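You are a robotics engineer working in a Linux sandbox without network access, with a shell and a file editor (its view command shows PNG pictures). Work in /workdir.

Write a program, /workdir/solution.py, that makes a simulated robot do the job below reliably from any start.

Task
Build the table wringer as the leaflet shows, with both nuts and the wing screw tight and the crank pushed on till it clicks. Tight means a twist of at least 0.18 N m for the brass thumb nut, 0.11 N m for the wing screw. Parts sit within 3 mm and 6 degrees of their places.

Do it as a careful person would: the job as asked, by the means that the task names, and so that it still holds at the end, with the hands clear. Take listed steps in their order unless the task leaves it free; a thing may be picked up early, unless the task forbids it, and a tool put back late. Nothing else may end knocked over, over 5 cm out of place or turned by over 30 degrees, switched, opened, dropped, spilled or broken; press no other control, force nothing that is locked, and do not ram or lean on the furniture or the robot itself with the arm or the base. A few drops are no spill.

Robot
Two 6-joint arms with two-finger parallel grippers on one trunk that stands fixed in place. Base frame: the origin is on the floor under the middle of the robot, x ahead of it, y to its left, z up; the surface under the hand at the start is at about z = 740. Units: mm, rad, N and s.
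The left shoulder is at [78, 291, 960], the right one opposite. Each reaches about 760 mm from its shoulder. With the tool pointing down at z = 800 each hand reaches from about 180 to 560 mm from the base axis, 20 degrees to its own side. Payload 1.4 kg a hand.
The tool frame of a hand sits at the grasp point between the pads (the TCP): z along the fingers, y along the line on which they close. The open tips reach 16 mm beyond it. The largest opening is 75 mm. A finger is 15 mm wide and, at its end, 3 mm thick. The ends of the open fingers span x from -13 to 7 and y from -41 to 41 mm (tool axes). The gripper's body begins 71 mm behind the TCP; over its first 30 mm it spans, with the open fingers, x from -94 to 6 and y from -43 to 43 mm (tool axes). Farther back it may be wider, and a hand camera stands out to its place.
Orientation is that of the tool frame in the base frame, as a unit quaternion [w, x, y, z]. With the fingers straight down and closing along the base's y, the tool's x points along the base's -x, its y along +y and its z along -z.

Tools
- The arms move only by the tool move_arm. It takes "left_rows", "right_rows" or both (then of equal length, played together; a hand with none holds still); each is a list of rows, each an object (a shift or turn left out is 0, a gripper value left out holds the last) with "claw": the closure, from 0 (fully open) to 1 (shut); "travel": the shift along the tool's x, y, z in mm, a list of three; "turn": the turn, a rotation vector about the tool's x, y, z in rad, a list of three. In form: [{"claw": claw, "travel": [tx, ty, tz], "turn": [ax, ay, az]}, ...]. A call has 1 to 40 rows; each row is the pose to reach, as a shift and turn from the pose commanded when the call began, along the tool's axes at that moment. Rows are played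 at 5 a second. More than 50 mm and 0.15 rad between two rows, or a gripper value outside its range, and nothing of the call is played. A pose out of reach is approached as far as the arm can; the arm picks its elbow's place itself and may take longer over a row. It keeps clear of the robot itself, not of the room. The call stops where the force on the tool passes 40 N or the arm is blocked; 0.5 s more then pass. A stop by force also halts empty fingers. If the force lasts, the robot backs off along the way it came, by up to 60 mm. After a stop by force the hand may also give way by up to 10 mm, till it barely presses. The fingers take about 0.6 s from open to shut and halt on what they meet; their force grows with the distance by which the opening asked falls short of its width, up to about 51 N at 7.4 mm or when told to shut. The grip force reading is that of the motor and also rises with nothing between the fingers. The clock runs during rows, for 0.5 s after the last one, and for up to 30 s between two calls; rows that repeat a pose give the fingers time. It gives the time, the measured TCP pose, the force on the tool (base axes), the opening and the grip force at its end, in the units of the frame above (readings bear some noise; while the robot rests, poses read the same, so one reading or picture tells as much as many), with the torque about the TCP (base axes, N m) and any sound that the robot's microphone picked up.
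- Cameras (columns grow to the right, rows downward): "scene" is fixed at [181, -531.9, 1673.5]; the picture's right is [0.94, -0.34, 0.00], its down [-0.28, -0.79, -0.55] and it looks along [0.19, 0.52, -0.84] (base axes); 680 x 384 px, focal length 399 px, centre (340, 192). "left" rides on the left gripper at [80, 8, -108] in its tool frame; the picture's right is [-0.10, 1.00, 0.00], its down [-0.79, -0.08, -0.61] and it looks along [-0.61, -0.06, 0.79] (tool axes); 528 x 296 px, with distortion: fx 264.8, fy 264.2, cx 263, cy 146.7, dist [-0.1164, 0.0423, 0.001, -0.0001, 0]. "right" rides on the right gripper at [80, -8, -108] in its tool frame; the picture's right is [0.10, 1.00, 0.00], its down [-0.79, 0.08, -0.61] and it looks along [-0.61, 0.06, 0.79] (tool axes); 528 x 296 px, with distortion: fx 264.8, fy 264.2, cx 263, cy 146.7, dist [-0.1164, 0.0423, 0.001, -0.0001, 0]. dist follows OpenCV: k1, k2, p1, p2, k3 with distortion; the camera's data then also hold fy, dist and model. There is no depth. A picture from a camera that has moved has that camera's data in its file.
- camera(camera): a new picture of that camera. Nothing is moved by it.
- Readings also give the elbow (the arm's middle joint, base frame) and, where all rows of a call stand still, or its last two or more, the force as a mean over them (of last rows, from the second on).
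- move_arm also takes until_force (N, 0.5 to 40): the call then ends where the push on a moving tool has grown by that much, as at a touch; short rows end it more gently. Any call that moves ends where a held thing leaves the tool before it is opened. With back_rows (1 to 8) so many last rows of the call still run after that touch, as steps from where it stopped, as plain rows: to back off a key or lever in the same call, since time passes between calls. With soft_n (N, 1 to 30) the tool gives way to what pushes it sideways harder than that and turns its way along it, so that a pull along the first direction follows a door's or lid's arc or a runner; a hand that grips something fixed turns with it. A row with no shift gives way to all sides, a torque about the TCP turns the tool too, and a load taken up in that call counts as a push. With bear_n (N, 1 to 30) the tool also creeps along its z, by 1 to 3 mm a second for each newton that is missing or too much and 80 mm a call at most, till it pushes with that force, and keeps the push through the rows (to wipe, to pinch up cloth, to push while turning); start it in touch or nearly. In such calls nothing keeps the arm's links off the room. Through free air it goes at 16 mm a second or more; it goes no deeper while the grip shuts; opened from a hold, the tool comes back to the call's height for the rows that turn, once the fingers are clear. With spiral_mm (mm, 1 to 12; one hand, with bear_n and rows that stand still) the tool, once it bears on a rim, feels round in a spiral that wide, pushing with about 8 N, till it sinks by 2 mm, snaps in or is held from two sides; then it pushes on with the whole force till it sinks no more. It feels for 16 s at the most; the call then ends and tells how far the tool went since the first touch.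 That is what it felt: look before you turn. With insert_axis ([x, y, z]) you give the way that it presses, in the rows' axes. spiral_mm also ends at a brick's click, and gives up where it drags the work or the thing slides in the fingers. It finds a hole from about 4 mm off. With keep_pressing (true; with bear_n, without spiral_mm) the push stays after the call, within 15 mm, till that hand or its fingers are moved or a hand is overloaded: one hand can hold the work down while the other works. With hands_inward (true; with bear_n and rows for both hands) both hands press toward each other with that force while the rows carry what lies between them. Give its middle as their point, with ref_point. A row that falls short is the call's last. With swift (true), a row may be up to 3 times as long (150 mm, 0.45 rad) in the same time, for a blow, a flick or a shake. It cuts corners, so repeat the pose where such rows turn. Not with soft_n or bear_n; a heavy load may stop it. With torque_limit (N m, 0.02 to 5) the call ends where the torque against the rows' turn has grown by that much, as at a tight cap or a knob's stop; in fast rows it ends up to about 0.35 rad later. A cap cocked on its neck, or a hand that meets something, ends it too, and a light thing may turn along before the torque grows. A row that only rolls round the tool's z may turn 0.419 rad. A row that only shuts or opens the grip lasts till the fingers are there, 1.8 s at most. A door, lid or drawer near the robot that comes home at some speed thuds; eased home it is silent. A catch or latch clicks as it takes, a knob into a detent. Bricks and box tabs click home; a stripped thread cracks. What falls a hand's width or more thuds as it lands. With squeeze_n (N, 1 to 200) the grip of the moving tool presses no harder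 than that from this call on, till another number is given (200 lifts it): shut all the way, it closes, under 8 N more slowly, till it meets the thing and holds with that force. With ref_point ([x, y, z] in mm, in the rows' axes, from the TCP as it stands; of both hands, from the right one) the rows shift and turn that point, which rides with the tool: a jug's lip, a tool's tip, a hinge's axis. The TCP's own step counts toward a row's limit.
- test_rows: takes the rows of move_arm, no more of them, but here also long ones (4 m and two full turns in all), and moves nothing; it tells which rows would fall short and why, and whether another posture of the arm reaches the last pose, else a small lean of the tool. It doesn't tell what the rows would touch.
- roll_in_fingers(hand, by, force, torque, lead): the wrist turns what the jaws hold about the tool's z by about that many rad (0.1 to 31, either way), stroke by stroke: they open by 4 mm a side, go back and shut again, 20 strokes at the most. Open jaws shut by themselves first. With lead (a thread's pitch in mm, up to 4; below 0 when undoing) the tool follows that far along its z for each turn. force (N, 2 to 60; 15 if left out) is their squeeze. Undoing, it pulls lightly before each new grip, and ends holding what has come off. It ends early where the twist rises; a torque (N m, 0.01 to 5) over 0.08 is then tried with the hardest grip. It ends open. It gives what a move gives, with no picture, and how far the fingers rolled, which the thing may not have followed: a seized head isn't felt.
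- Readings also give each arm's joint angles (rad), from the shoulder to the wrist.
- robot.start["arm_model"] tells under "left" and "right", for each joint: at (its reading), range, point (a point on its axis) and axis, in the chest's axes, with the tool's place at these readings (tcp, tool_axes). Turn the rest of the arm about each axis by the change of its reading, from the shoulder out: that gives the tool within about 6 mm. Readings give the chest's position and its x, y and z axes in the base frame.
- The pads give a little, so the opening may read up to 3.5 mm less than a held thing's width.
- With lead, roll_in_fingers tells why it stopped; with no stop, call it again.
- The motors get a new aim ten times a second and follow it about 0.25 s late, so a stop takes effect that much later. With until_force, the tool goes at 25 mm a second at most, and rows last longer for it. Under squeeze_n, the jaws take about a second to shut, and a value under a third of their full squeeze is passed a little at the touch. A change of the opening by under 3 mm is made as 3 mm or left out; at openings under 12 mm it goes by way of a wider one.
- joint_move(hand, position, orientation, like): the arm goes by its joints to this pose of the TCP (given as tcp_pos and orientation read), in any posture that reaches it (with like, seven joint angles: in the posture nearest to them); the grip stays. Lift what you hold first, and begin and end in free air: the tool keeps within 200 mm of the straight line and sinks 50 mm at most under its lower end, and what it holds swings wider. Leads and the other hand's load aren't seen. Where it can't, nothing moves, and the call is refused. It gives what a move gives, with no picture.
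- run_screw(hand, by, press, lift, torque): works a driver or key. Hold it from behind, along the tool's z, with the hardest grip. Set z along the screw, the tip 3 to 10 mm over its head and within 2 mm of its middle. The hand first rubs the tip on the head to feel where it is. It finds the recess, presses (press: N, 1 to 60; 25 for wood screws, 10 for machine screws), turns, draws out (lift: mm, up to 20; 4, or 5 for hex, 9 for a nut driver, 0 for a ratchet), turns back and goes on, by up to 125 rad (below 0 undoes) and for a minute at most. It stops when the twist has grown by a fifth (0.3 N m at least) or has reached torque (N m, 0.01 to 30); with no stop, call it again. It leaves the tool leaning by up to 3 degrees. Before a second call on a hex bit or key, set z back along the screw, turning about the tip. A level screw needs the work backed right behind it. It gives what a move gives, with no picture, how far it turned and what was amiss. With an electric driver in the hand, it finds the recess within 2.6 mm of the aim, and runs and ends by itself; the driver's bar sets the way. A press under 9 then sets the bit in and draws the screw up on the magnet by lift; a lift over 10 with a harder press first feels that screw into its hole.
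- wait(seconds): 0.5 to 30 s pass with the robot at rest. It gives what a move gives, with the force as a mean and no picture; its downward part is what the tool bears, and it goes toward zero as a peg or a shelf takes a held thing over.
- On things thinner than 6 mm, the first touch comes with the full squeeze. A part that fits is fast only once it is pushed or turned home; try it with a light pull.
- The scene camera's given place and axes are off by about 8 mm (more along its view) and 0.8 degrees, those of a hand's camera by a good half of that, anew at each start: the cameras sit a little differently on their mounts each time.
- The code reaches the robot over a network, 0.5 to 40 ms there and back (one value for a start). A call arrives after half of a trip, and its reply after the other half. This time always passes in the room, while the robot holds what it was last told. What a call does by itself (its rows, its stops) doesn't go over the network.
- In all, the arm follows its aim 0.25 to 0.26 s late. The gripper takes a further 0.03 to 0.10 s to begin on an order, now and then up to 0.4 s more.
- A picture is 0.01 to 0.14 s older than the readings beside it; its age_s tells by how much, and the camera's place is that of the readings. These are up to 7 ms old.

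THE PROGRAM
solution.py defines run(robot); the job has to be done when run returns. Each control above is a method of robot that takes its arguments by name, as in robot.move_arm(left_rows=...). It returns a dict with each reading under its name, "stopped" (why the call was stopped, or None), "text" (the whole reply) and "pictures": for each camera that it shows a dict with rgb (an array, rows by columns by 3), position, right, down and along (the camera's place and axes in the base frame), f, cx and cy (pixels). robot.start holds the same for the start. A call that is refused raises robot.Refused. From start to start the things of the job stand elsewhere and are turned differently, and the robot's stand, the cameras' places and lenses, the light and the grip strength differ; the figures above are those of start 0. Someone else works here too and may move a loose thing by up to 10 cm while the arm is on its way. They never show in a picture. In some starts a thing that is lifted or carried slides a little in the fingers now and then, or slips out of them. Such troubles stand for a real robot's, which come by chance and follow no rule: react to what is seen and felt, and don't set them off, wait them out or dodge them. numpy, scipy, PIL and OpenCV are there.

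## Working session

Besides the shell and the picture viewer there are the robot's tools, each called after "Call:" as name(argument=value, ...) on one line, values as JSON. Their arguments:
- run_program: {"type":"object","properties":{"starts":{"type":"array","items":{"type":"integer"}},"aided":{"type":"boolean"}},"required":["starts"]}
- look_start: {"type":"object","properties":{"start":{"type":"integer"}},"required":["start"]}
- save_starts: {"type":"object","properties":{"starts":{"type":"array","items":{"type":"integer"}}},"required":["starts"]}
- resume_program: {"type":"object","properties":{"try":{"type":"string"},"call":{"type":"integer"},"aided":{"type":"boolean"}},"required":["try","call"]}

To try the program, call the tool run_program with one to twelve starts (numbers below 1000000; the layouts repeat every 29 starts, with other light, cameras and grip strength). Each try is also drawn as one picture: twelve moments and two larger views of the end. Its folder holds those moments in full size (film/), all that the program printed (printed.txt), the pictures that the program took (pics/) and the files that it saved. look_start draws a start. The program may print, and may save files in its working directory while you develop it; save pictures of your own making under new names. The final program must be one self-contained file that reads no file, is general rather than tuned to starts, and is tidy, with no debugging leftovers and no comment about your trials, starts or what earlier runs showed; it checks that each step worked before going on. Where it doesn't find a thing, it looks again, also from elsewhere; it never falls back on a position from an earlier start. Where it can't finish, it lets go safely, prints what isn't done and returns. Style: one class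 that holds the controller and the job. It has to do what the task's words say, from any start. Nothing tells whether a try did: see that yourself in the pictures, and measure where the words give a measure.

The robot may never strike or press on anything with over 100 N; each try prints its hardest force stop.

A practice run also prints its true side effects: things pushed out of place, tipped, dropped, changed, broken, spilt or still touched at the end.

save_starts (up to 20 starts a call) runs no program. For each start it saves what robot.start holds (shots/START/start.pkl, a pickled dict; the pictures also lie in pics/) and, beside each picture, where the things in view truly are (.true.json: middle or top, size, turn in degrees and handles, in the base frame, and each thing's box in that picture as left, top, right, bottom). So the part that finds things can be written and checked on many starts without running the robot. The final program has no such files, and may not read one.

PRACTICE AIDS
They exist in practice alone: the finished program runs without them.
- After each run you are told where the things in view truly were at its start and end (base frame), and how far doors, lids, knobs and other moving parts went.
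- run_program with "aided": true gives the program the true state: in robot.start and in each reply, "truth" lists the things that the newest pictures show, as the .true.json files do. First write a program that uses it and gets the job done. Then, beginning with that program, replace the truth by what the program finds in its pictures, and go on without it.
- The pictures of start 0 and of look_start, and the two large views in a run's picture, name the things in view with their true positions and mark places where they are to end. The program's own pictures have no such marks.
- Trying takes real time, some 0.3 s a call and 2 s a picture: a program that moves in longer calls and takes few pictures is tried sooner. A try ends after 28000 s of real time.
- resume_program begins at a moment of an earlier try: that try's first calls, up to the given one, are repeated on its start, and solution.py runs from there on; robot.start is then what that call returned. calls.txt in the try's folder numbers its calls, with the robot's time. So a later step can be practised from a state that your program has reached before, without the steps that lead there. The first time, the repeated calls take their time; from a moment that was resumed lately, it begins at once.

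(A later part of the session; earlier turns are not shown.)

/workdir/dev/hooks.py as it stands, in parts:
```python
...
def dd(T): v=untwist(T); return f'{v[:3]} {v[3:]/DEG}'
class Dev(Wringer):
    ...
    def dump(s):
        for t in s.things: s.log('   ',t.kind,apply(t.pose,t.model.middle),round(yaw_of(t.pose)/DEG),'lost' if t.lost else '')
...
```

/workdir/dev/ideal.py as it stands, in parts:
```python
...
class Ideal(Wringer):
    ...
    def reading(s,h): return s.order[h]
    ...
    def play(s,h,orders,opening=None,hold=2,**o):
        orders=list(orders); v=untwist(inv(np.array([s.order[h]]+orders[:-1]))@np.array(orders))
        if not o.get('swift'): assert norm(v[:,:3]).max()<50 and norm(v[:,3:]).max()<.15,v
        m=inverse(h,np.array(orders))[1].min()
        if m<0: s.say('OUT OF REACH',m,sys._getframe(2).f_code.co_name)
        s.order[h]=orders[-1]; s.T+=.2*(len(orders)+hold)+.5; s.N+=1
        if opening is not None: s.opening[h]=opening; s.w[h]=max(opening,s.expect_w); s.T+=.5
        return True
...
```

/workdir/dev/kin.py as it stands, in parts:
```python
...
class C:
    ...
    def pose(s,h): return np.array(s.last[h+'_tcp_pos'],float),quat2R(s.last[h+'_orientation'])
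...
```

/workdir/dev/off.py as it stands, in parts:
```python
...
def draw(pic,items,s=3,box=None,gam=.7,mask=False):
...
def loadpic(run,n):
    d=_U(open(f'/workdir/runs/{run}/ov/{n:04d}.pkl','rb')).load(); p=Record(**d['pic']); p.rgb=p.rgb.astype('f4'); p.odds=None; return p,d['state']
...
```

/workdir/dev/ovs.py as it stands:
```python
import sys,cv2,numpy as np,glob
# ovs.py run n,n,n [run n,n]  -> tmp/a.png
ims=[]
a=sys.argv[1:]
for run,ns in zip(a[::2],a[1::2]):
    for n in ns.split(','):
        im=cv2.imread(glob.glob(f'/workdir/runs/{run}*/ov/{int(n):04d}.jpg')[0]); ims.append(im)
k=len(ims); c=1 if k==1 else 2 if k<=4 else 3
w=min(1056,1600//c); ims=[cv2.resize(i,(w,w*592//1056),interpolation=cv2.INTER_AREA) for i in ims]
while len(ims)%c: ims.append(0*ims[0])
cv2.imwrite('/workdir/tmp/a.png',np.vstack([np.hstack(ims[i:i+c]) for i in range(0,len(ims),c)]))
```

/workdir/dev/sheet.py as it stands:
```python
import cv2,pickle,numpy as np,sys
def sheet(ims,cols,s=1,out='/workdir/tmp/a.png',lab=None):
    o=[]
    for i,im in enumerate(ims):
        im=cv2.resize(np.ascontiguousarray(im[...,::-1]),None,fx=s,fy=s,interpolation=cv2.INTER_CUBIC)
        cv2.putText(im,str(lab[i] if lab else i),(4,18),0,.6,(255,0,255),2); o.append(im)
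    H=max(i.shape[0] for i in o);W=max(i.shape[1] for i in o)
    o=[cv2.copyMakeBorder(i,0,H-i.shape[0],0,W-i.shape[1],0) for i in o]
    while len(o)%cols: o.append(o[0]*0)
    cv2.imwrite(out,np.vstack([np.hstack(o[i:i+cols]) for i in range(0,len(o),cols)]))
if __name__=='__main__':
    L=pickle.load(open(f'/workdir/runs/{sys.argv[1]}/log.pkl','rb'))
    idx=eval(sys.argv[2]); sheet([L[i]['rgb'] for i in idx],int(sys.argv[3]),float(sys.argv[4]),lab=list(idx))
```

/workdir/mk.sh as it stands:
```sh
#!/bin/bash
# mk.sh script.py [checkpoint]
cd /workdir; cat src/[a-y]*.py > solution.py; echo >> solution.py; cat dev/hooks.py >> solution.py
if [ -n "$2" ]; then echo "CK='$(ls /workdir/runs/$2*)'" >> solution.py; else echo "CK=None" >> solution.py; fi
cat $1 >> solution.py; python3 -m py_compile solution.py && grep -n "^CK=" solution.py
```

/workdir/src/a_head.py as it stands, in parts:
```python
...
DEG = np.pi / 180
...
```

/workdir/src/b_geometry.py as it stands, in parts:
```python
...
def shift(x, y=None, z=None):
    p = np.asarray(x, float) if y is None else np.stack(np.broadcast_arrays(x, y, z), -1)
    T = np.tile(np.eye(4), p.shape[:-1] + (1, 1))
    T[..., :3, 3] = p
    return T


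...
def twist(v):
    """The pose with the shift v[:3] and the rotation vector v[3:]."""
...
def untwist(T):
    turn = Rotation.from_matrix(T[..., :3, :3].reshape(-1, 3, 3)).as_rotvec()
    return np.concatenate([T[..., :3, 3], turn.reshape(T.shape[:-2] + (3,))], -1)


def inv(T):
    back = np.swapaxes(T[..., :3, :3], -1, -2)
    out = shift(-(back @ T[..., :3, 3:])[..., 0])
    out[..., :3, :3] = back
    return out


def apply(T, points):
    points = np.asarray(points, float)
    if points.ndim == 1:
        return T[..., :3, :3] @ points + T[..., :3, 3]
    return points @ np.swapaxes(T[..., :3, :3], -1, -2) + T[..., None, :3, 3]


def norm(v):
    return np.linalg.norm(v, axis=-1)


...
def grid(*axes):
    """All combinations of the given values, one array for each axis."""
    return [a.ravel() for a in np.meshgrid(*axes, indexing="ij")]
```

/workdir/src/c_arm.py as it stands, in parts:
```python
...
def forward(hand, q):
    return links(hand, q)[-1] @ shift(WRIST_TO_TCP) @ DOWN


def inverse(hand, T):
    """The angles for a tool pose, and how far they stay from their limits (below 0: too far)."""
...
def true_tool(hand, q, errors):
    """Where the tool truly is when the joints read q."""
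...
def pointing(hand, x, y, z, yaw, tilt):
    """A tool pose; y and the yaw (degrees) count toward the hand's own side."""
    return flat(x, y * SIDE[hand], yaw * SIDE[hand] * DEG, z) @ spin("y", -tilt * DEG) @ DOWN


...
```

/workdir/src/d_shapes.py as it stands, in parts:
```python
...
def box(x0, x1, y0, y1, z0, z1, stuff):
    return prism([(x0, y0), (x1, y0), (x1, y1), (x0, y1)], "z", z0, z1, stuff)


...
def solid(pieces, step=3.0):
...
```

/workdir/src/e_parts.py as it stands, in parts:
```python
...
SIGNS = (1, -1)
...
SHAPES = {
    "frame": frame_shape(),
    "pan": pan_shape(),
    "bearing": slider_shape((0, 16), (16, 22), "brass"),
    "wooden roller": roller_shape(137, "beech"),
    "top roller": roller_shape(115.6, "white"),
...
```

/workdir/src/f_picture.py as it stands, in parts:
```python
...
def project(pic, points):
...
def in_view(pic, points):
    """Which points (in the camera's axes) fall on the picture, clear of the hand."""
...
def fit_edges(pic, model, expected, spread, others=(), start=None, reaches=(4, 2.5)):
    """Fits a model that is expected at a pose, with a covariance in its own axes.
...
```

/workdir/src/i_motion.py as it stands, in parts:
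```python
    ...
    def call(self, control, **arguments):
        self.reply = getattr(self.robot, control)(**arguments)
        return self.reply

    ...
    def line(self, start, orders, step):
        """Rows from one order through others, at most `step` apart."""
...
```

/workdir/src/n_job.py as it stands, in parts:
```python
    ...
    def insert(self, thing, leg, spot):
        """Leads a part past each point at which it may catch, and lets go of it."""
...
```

```bash
cd /workdir; export OMP_NUM_THREADS=1; cat > tmp/t1.py <<'E'
import sys; sys.path.insert(0,'/workdir/dev')
from off import *
ims=[]
for run,ns in (('025_start59',(269,282,352,374)),('025_start60',(279,285,292,383))):
    for n in ns:
        pic,st=loadpic(run,n)
        eye=true_tool(pic.hand,pic.q,st['errors'][pic.hand])@st['mount'][pic.hand]
        B=[t for t in st['things'] if t.kind=='block']
        H=[t for t in B if t.hand]
        if H: T=inv(st['mount'][pic.hand])@H[0].gripped
        else: T=min((inv(eye)@t.pose for t in B),key=lambda T:norm(T[:3,3]))
        M=SHAPES['block']
        if not H: T=fit_edges(pic,M,T,np.diag([4,4,.5,1e-5,1e-5,.01]),reaches=(6,4,2.5)).T
        u=project(pic,apply(T,M.corners)); a=np.clip(u.min(0)-8,0,[510,280]); b=np.clip(u.max(0)+8,a+10,[528,296])
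        for items in ([],[(M,T)]):
            im=draw(pic,items,6,(*a,*b),gam=.45); s=380/max(im.shape[:2]); ims.append(cv2.resize(im,None,fx=s,fy=s,interpolation=cv2.INTER_AREA))
sheet(ims,4)
E
python3 tmp/t1.py
```

```text
(no output)
```

View /workdir/tmp/a.png

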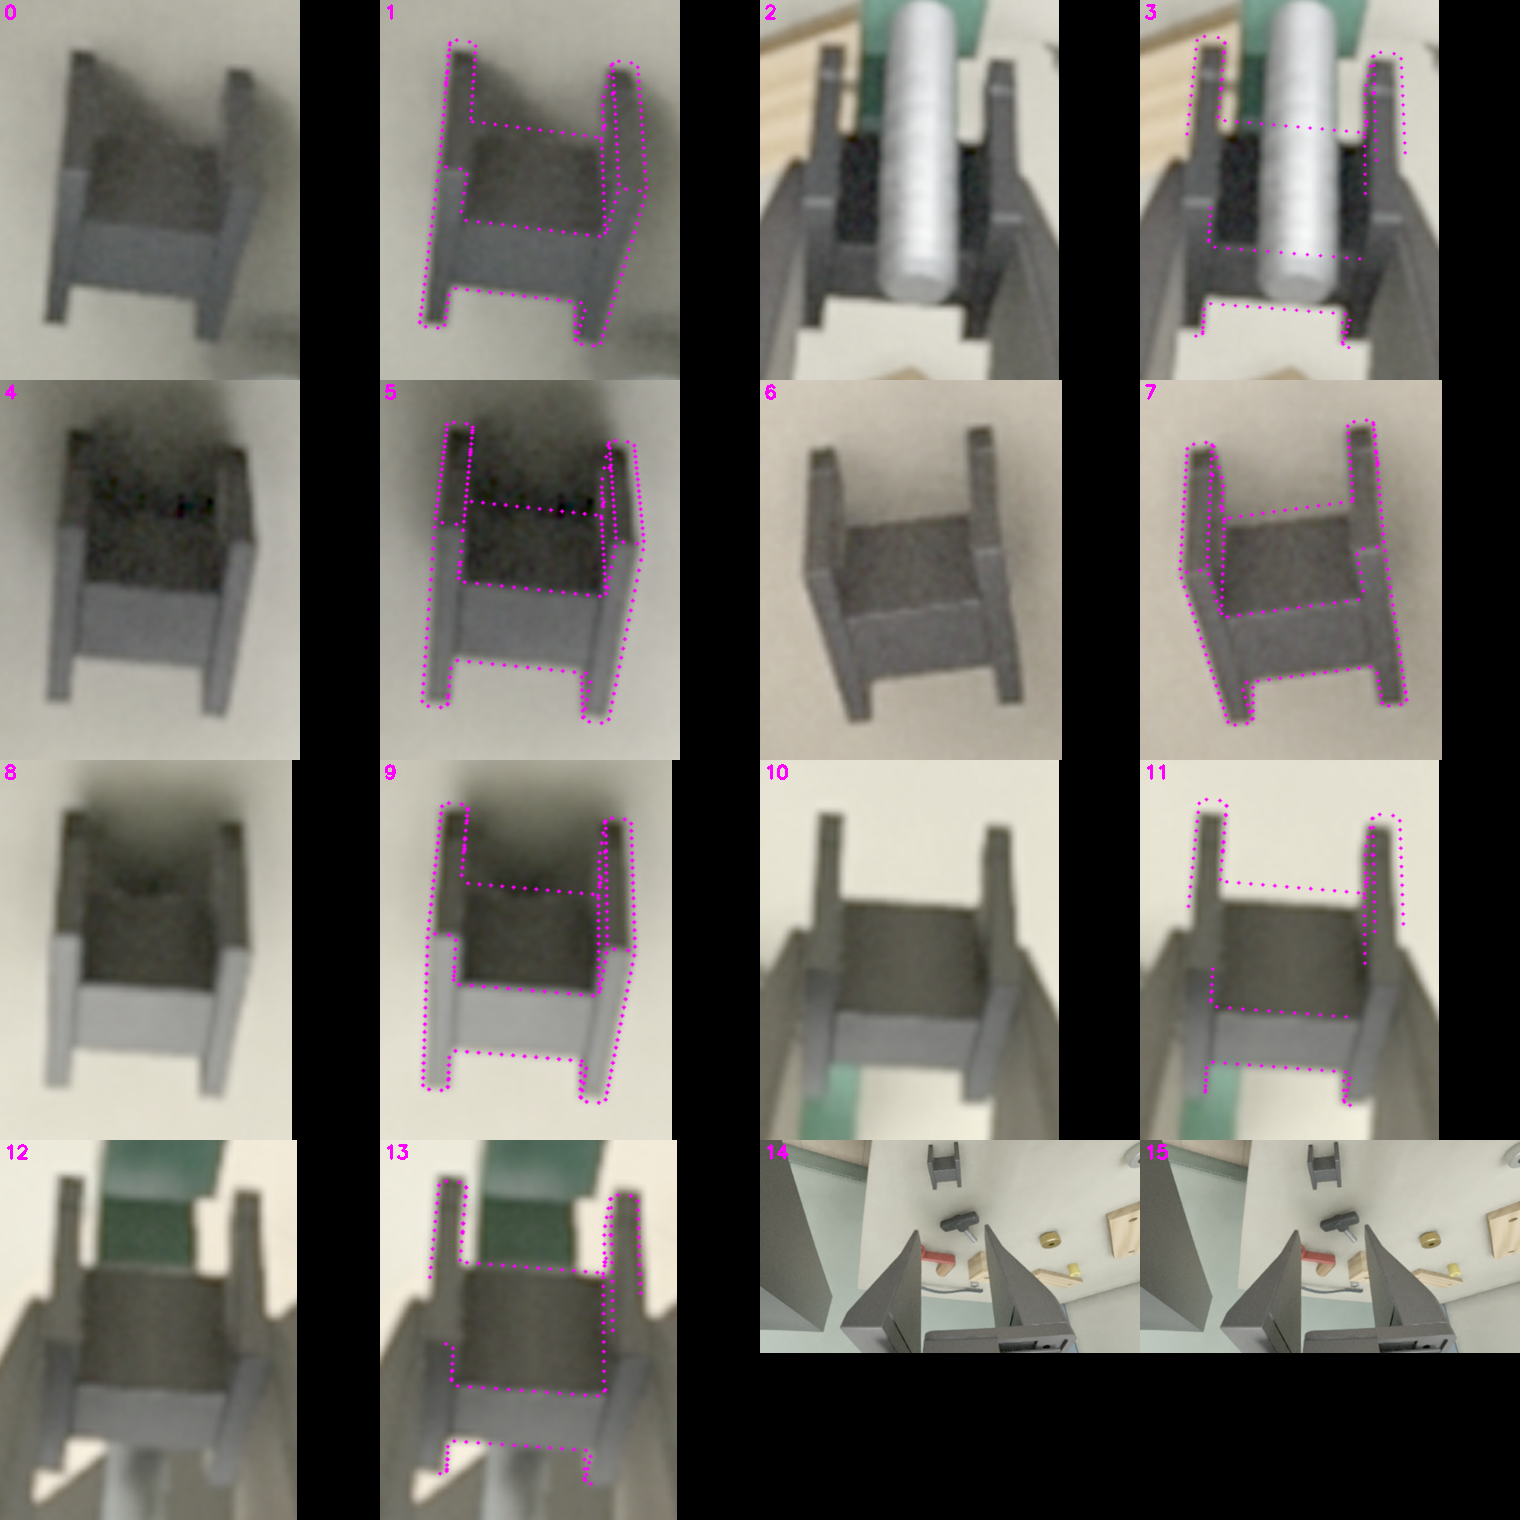

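```bash
cd /workdir; export OMP_NUM_THREADS=1; cat > dev/dims.py <<'E'
import sys; sys.path.insert(0,'/workdir/dev')
from off import *
def gather(kind,runs,near=230):
    S=[]
    for run in runs:
        for f in sorted(glob.glob(f'/workdir/runs/{run}/ov/*.pkl')):
            n=int(f[-8:-4]); pic,st=loadpic(run,n)
            if not st['things'] or pic.hand not in st['mount']: continue
            eye=true_tool(pic.hand,pic.q,st['errors'][pic.hand])@st['mount'][pic.hand]
            for t in st['things']:
                if t.kind!=kind or t.lost or t.seat: continue
                if t.hand and t.hand!=pic.hand: continue
                T=inv(st['mount'][pic.hand])@t.held if t.hand else inv(eye)@t.pose
                if norm(T[:3,3])>near or in_view(pic,apply(T,t.model.points)).mean()<(.3 if t.hand else .8): continue
                oth=[(o.model,inv(eye)@o.pose) for o in st['things'] if o is not t and not o.hand and not o.lost and norm(o.pose[:3,3]-eye[:3,3])<450]
                if t.hand:
                    J=untwist(inv(t.held)@twist(1e-4*np.eye(6))@t.held).T/1e-4; sp=J@np.diag(np.array([2,.3,2,.012,.04,.012])**2)@J.T
                else:
                    R=t.pose[:3,:3]; sp=np.zeros((6,6)); sp[:3,:3]=R.T@np.diag([9,9,.4])@R; sp[3:,3:]=R.T@np.diag([1e-5,1e-5,.01])@R
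                f=fit_edges(pic,t.model,T,sp,oth,reaches=(6,4,2.5))
                if f.share>.55: S.append(Record(pic=pic,T=T,T1=f.T,sp=sp,oth=oth,held=bool(t.hand),tag=(run,n),share=f.share))
    return S
def cost(M,S):
    c=0
    for s in S:
        f=fit_edges(s.pic,M,s.T,s.sp,s.oth,start=s.T1,reaches=(2.5,)); e=f.edges; v=untwist(inv(s.T)@f.T)
        w=e.weights*(1+2*e.sharp); c+=np.average(np.where(e.weight>0,e.miss**2/(e.miss**2+.5),1),weights=w)+.002*v@np.linalg.solve(s.sp,v); s.f=f
    return c/len(S)
def tune(make,p,S,steps=(.5,.25,.12)):
    p=dict(p); best=cost(make(**p),S); print('start',round(best,3),np.mean([s.f.share for s in S]).round(2))
    for st in steps:
        for k in p:
            for d in (st,-st):
                ok=False
                while True:
                    q={**p,k:round(p[k]+d,2)}; c=cost(make(**q),S)
                    if c<best-2e-4:
                        p,best,ok=q,c,True
                        for s in S: s.T1=s.f.T
                    else: break
                if ok: break
        cost(make(**p),S); print(st,round(best,3),np.mean([s.f.share for s in S]).round(2),p,flush=True)
    return p
E
cat > tmp/t1.py <<'E'
import sys; sys.path.insert(0,'/workdir/dev')
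from dims import *
kind=sys.argv[1]
S=gather(kind,['025_start%d'%k for k in (58,59,60,63)]); S=S[::max(len(S)//36,1)]; print(len(S),sum(s.held for s in S))
def make(xi,xo,yc,yf,yp,c0,c1,f0,f1,p0,p1):
    P=[box(-xi,xi,-yc,yc,c0,c1,stuff)]
    for s in SIGNS:
        P.append(box(s*xi,s*xo,-yf,yf,f0,f1,stuff)); P+=[box(s*xi,s*xo,t*yp,t*yf,p0,p1,stuff) for t in SIGNS]
    return solid(P,1.5)
if kind=='block':
    stuff='black'; tune(lambda xi,xo,yc,yf,yp,c0,f0,top:make(xi,xo,yc,yf,yp,c0,top,f0,top,0,f0),dict(xi=9.2,xo=12.4,yc=6,yf=13.8,yp=7.25,c0=7.3,f0=6.3,top=26),S)
else:
    stuff='brass'; tune(lambda xi,xo,yc,yf,yp,c1,f1,top:make(xi,xo,yc,yf,yp,0,c1,0,f1,f1,top),dict(xi=9.2,xo=12.6,yc=6,yf=14,yp=7.25,c1=16,f1=16,top=22),S)
E
(timeout 550 python3 tmp/t1.py block > tmp/o1.txt 2>&1 &) ; timeout 550 python3 tmp/t1.py bearing; sleep 20; cat tmp/o1.txt
```

```text
57 35
start 0.282 0.87
0.5 0.242 0.91 {'xi': 9.2, 'xo': 12.6, 'yc': 5.5, 'yf': 14, 'yp': 6.75, 'c1': 16, 'f1': 16.5, 'top': 21.5}
0.25 0.214 0.92 {'xi': 8.95, 'xo': 12.6, 'yc': 5.5, 'yf': 14, 'yp': 7.0, 'c1': 15.75, 'f1': 16.0, 'top': 21.25}
0.12 0.214 0.92 {'xi': 8.95, 'xo': 12.6, 'yc': 5.5, 'yf': 14, 'yp': 7.0, 'c1': 15.75, 'f1': 16.0, 'top': 21.25}
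64 46
start 0.268 0.88
0.5 0.252 0.88 {'xi': 9.2, 'xo': 12.4, 'yc': 5.5, 'yf': 13.8, 'yp': 7.75, 'c0': 7.3, 'f0': 5.8, 'top': 26}
0.25 0.209 0.9 {'xi': 8.95, 'xo': 12.4, 'yc': 5.5, 'yf': 13.55, 'yp': 7.75, 'c0': 7.3, 'f0': 5.55, 'top': 26}
0.12 0.205 0.9 {'xi': 8.95, 'xo': 12.4, 'yc': 5.62, 'yf': 13.55, 'yp': 7.87, 'c0': 7.42, 'f0': 5.55, 'top': 25.88}
```

```bash
cd /workdir; awk '/INSTALL block/{f=1} /INSTALL spring/{if(f)exit} f' runs/025_start59/log.txt | grep -e "appr calls" -e lower | cut -c1-110 | head -16; head -5 runs/025_start59/calls.txt | cut -c1-300
```

```text
273 506s   appr calls 3 miss [-0.8  1.1 -1.2] F [-5.0, 3.6, 2.6]
281 518s   appr calls 2 miss [ 0.3 -0.5  0.1] F [-0.8, 0.3, 3.1]
285 521s   appr calls 3 miss [0.1 0.8 0.1] F [-3.0, -2.8, -1.7]
286 523s   lower to 42.0 gap 7.4 miss [-1.7 -1.9  7.4] F [-1.4, 0.1, 21.9] 24.3
288 531s   lower to 42.0 gap 6.5 miss [-0.6 -1.8  6.5] F [-3.8, -3.0, 21.2] 24.3
293 535s   appr calls 3 miss [0.  0.7 0.5] F [-3.8, -2.1, -2.8]
294 537s   lower to 42.0 gap 7.5 miss [-2.4 -1.1  7.5] F [-1.8, 1.1, 21.1] 24.3
296 545s   lower to 42.0 gap 7.1 miss [-2.3 -1.5  7.1] F [-4.5, -1.8, 19.6] 24.3
300 548s   appr calls 2 miss [-0.3  0.2  0.6] F [-0.2, 0.2, 2.9]
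301 550s   lower to 42.0 gap 7.4 miss [-2.6 -2.5  7.4] F [-1.7, 0.0, 20.3] 24.3
303 558s   lower to 42.0 gap 7.6 miss [-2.4 -2.2  7.6] F [-3.7, -3.1, 18.1] 24.3
309 563s   appr calls 4 miss [-0.8 -0.6 -0.4] F [-2.7, -2.4, -0.1]
310 564s   lower to 42.0 gap 7.6 miss [-1.9 -1.8  7.6] F [0.0, -0.1, 19.9] 24.3
312 572s   lower to 42.0 gap 7.4 miss [-1.9 -2.1  7.4] F [-3.3, -3.6, 17.9] 24.3
327 593s   appr calls 2 miss [-0.7  0.4 -0.7] F [-5.8, 2.5, 2.1]
336 605s   appr calls 3 miss [-0.3 -0.7 -0.3] F [-3.0, -2.9, -1.4]
1 3.0 s move_arm
2 4.1 s move_arm
3 4.1 s camera
4 4.1 s camera
5 5.2 s move_arm
```

```bash
cd /workdir; cat > dev/s9.py <<'E'
def script(s):
    rng=np.random.default_rng(1); L=[]
    for h,pose in (('right',(330,60,1010,30,15)),('left',(430,200,1020,-20,25))):
        T=pointing(h,*pose); s.play(h,s.line(s.order[h],[T],30)); q0=inverse(h,T)[0]
        def go(T,tag,step=4,hold=1):
            s.play(h,s.line(s.order[h],[T],step),hold=hold); L.append((h,tag,s.order[h],s.reading(h),s.reply[h+'_joint angles'],s.reply[h+'_force']))
        for k in range(30):
            go(forward(h,q0+rng.uniform(-1,1,6)*.9*DEG),'rand')
        go(T,'home')
        for z in list(range(0,-21,-2))+list(range(-18,1,2)): go(shift(0,0,z)@T,'stair')
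        for z in (-20,0,-20,0): go(shift(0,0,z)@T,'slow',2)
        for z in (-20,0,-20,0): go(shift(0,0,z)@T,'fast',10)
        for k in range(3):
            s.call('wait',seconds=2.); L.append((h,'wait',s.order[h],s.reading(h),s.reply[h+'_joint angles'],s.reply[h+'_force']))
        s.play(h,s.line(s.order[h],[pointing(h,300,330,1020,0,10)],30))
    _pk.dump(L,open('L.pkl','wb'))
E
./mk.sh dev/s9.py
```

```text
2436:CK=None
```

Call:
run_program(starts=[58,59])

```text
start 58: the program ran to its end; ended at 175 s after 130 calls; force stops 0; side effects: none; picture: runs/026_start58/film.png
truly, at the start (base frame, mm): wringer frame middle [526.0, 91.0, 849.0], turned 67.0 degrees; drip pan middle [339.0, 459.0, 750.0], turned -113.0 degrees; bronze bearing middle [317.0, 242.0, 751.0], turned -118.0 degrees; pressure block middle [446.0, -363.0, 753.0], turned 83.0 degrees; bronze bearing middle [497.0, 273.0, 751.0], turned -80.0 degrees; pressure block middle [262.0, -145.0, 753.0], turned -23.0 degrees; wooden roller middle [493.0, 433.0, 770.0], turned -11.0 degrees; top roller middle [575.0, 427.0, 770.0], turned 169.0 degrees; leaf spring middle [354.0, 53.0, 750.0], turned -90.0 degrees; top beam middle [294.0, 88.0, 750.0], turned -93.0 degrees; steel collar middle [292.0, -355.0, 746.0], turned 101.0 degrees; feed board middle [471.0, -166.0, 746.0], turned -87.0 degrees; cloth guide middle [267.0, -210.0, 751.0], turned 142.0 degrees; steel collar middle [532.0, -188.0, 746.0], turned -20.0 degrees; feed board middle [597.0, -189.0, 746.0], turned -85.0 degrees; cloth guide middle [489.0, -281.0, 751.0], turned 111.0 degrees
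truly, at the end (base frame, mm): wringer frame middle [526.0, 91.0, 849.0], turned 67.0 degrees; drip pan middle [339.0, 459.0, 750.0], turned -113.0 degrees; bronze bearing middle [317.0, 242.0, 751.0], turned -118.0 degrees; pressure block middle [446.0, -363.0, 753.0], turned 83.0 degrees; bronze bearing middle [497.0, 273.0, 751.0], turned -80.0 degrees; pressure block middle [262.0, -145.0, 753.0], turned -23.0 degrees; wooden roller middle [493.0, 433.0, 770.0], turned -11.0 degrees; top roller middle [575.0, 427.0, 770.0], turned 169.0 degrees; leaf spring middle [354.0, 53.0, 750.0], turned -90.0 degrees; top beam middle [294.0, 88.0, 750.0], turned -93.0 degrees; steel collar middle [292.0, -355.0, 746.0], turned 101.0 degrees; feed board middle [471.0, -166.0, 746.0], turned -87.0 degrees; cloth guide middle [267.0, -210.0, 751.0], turned 142.0 degrees; steel collar middle [532.0, -188.0, 746.0], turned -20.0 degrees; feed board middle [597.0, -189.0, 746.0], turned -85.0 degrees; cloth guide middle [489.0, -281.0, 751.0], turned 111.0 degrees

start 59: the program ran to its end; ended at 170 s after 130 calls; force stops 0; side effects: none; picture: runs/026_start59/film.png
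truly, at the start (base frame, mm): wringer frame middle [414.0, -19.0, 849.0], turned -81.0 degrees; drip pan middle [278.0, 380.0, 750.0], turned 66.0 degrees; bronze bearing middle [229.0, 237.0, 751.0], turned 37.0 degrees; pressure block middle [356.0, -503.0, 753.0], turned -40.0 degrees; bronze bearing middle [282.0, 115.0, 751.0], turned -121.0 degrees; pressure block middle [248.0, -227.0, 753.0], turned -9.0 degrees; wooden roller middle [447.0, 258.0, 770.0], turned 21.0 degrees; top roller middle [520.0, 297.0, 770.0], turned -159.0 degrees; leaf spring middle [303.0, -53.0, 750.0], turned -91.0 degrees; top beam middle [227.0, -42.0, 750.0], turned -82.0 degrees; steel collar middle [478.0, -195.0, 746.0], turned -112.0 degrees; feed board middle [409.0, -251.0, 746.0], turned -95.0 degrees; cloth guide middle [267.0, -399.0, 751.0], turned 169.0 degrees; steel collar middle [349.0, -556.0, 746.0], turned 2.0 degrees; feed board middle [671.0, -291.0, 746.0], turned -176.0 degrees; cloth guide middle [507.0, -501.0, 751.0], turned 98.0 degrees
truly, at the end (base frame, mm): wringer frame middle [414.0, -19.0, 849.0], turned -81.0 degrees; drip pan middle [278.0, 380.0, 750.0], turned 66.0 degrees; bronze bearing middle [229.0, 237.0, 751.0], turned 37.0 degrees; pressure block middle [356.0, -503.0, 753.0], turned -40.0 degrees; bronze bearing middle [282.0, 115.0, 751.0], turned -121.0 degrees; pressure block middle [248.0, -227.0, 753.0], turned -9.0 degrees; wooden roller middle [447.0, 258.0, 770.0], turned 21.0 degrees; top roller middle [520.0, 297.0, 770.0], turned -159.0 degrees; leaf spring middle [303.0, -53.0, 750.0], turned -91.0 degrees; top beam middle [227.0, -42.0, 750.0], turned -82.0 degrees; steel collar middle [478.0, -195.0, 746.0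], turned -112.0 degrees; feed board middle [409.0, -251.0, 746.0], turned -95.0 degrees; cloth guide middle [267.0, -399.0, 751.0], turned 169.0 degrees; steel collar middle [349.0, -556.0, 746.0], turned 2.0 degrees; feed board middle [671.0, -291.0, 746.0], turned -176.0 degrees; cloth guide middle [507.0, -501.0, 751.0], turned 98.0 degrees
```

```bash
cd /workdir; export OMP_NUM_THREADS=1; cat > tmp/t2.py <<'E'
import sys; sys.path.insert(0,'/workdir/dev')
from off import *
import matplotlib; matplotlib.use('Agg'); import matplotlib.pyplot as plt
fig,ax=plt.subplots(4,7,figsize=(20,11))
r=0
for st in (58,59):
    L=pickle.load(open(f'/workdir/runs/026_start{st}/L.pkl','rb'))
    for h in ('right','left'):
        S=[l for l in L if l[0]==h]; qo=np.array([inverse(h,l[2])[0] for l in S])/DEG; qm=np.array([inverse(h,l[3])[0] for l in S])/DEG
        for j in range(6):
            d=(qo[1:]-qm[:-1])[:,j]; e=(qo-qm)[1:,j]
            ax[r,j].scatter(d,e,c=['b' if l[1]=='rand' else 'r' if l[1]=='stair' else 'g' for l in S[1:]],s=10); ax[r,j].set_xlim(-2,2); ax[r,j].set_ylim(-1,1); ax[r,j].grid()
        m=np.array([(l[3]-l[2])[:3,3] for l in S])[30:]; ax[r,6].plot(m,'.-'); ax[r,6].grid(); r+=1
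plt.tight_layout(); plt.savefig('/workdir/tmp/a.png',dpi=75)
E
python3 tmp/t2.py
```

```text
Traceback (most recent call last):
  File "/workdir/tmp/t2.py", line 3, in <module>
    import matplotlib; matplotlib.use('Agg'); import matplotlib.pyplot as plt
    ^^^^^^^^^^^^^^^^^
ModuleNotFoundError: No module named 'matplotlib'
```

View /workdir/tmp/a.png

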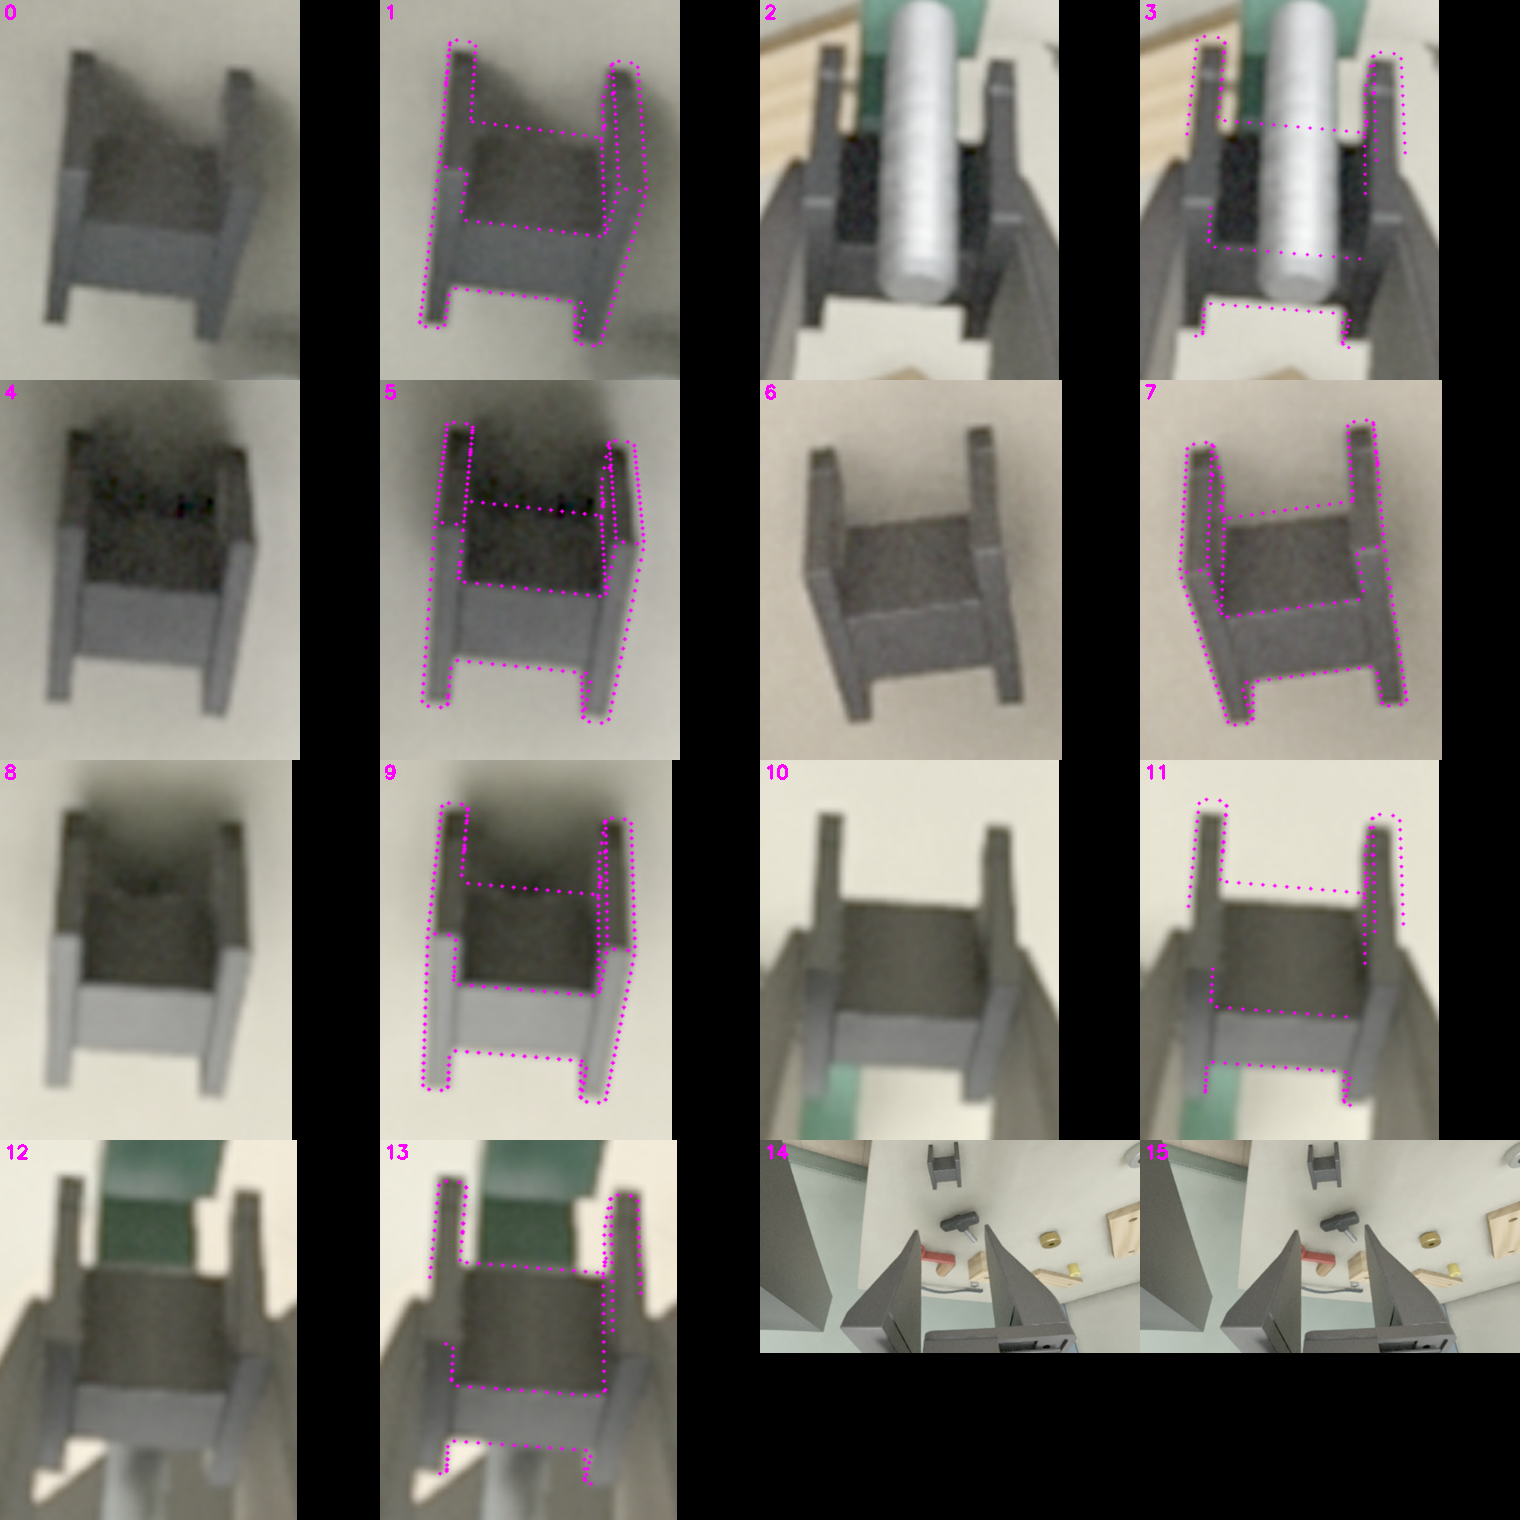

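```bash
cd /workdir; export OMP_NUM_THREADS=1; cat > dev/plot.py <<'E'
import numpy as np,cv2
def panel(series,xl,yl,w=220,h=200,lines=False):
    im=np.full((h,w,3),255,'u1'); f=lambda x,y:(int((x-xl[0])/(xl[1]-xl[0])*w),int((yl[1]-y)/(yl[1]-yl[0])*h))
    for y in np.linspace(*yl,5): cv2.line(im,f(xl[0],y),f(xl[1],y),(200,200,200))
    for x in np.linspace(*xl,5): cv2.line(im,f(x,yl[0]),f(x,yl[1]),(200,200,200))
    for x,y,c in series:
        P=[f(a,b) for a,b in zip(x,y)]
        for p in P: cv2.circle(im,p,2,c,-1)
        if lines: cv2.polylines(im,[np.array(P)],False,c)
    return cv2.rectangle(im,(0,0),(w-1,h-1),0)
E
cat > tmp/t2.py <<'E'
import sys; sys.path.insert(0,'/workdir/dev')
from off import *
from plot import panel
R=[]
for st in (58,59):
    L=pickle.load(open(f'/workdir/runs/026_start{st}/L.pkl','rb'))
    for h in ('right','left'):
        S=[l for l in L if l[0]==h]; qo=np.array([inverse(h,l[2])[0] for l in S])/DEG; qm=np.array([inverse(h,l[3])[0] for l in S])/DEG; P=[]
        for j in range(6):
            d=(qo[1:]-qm[:-1])[:,j]; e=(qo-qm)[1:,j]
            P.append(panel([(d[:29],e[:29],(255,0,0)),(d[30:51],e[30:51],(0,0,255)),(d[51:],e[51:],(0,160,0))],(-2,2),(-1,1),180))
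        m=np.array([(l[3]-l[2])[:3,3] for l in S])[30:]; P.append(panel([(range(len(m)),m[:,k],c) for k,c in enumerate(((0,0,255),(0,160,0),(255,0,0)))],(0,34),(-4,4),400,lines=True)); R.append(np.hstack(P))
cv2.imwrite('/workdir/tmp/b.png',np.vstack(R))
E
python3 tmp/t2.py
```

```text
(no output)
```

View /workdir/tmp/b.png

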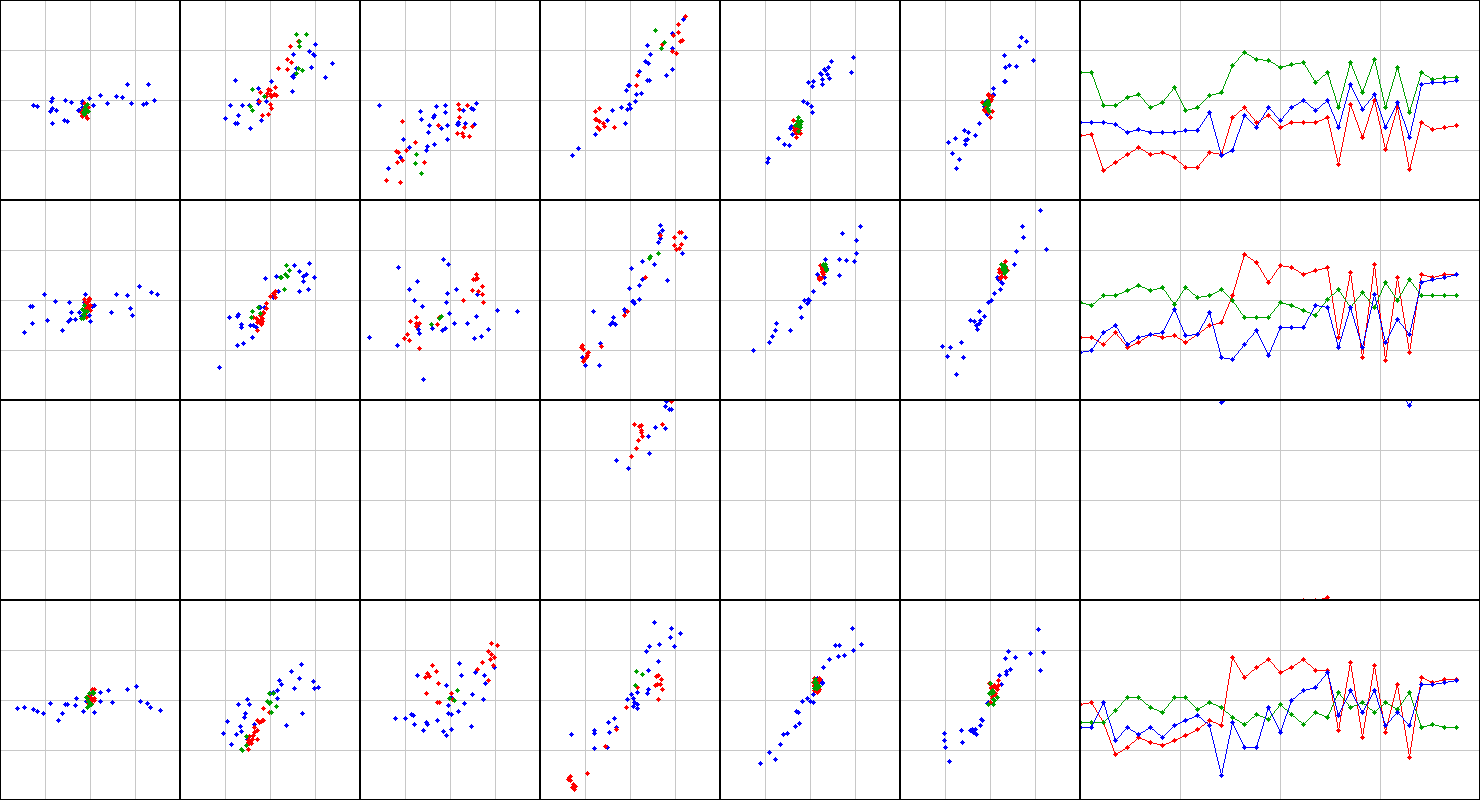

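```bash
cd /workdir; export OMP_NUM_THREADS=1; head -4 runs/026_start59/log.txt | cut -c1-330; python3 - <<'E'
import sys; sys.path.insert(0,'/workdir/dev')
from off import *
L=pickle.load(open(f'/workdir/runs/026_start59/L.pkl','rb'))
for l in L[:3]: print(dd(inv(l[2])@l[3]),l[5],inverse('right',l[2])[1])
E
ls runs/025_start59/ov/*.jpg | tail -32 | xargs -n1 basename | tr '\n' ' '; python3 dev/ovs.py 025_start59 337,349,388,397
```

```text
1 2s   > move_arm | right hand out of reach, approached as far as the arm can: row 6 (row 6: the arm would meet the other arm; short by 27.0 mm and 0.087 rad)
3 3s   > move_arm | right hand out of reach, approached as far as the arm can: row 1 (row 1: the arm would meet the other arm; short by 4.0 mm and 0.017 rad)
62 77s   > wait | 
63 79s   > wait | 
[-18.99 -49.75  -1.22] [-2.48  4.51 -8.93] [-4.6, -3.9, -3.5] 0.08976223955330687
[-22.4  -54.97   0.6 ] [-0.33  4.51 -8.55] [-5.5, -3.7, -3.7] 0.11869914581585128
[-23.02 -53.27   2.91] [-0.51  4.1  -8.81] [-5.0, -3.3, -2.0] 0.1053178845127829
0420.jpg 0425.jpg 0427.jpg 0432.jpg 0441.jpg 0452.jpg 0463.jpg 0476.jpg 0481.jpg 0484.jpg 0490.jpg 0492.jpg 0498.jpg 0509.jpg 0518.jpg 0529.jpg 0542.jpg 0547.jpg 0550.jpg 0556.jpg 0560.jpg 0563.jpg 0565.jpg 0569.jpg 0573.jpg 0575.jpg 0579.jpg 0582.jpg 0585.jpg 0587.jpg 0589.jpg 0592.jpg 
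```

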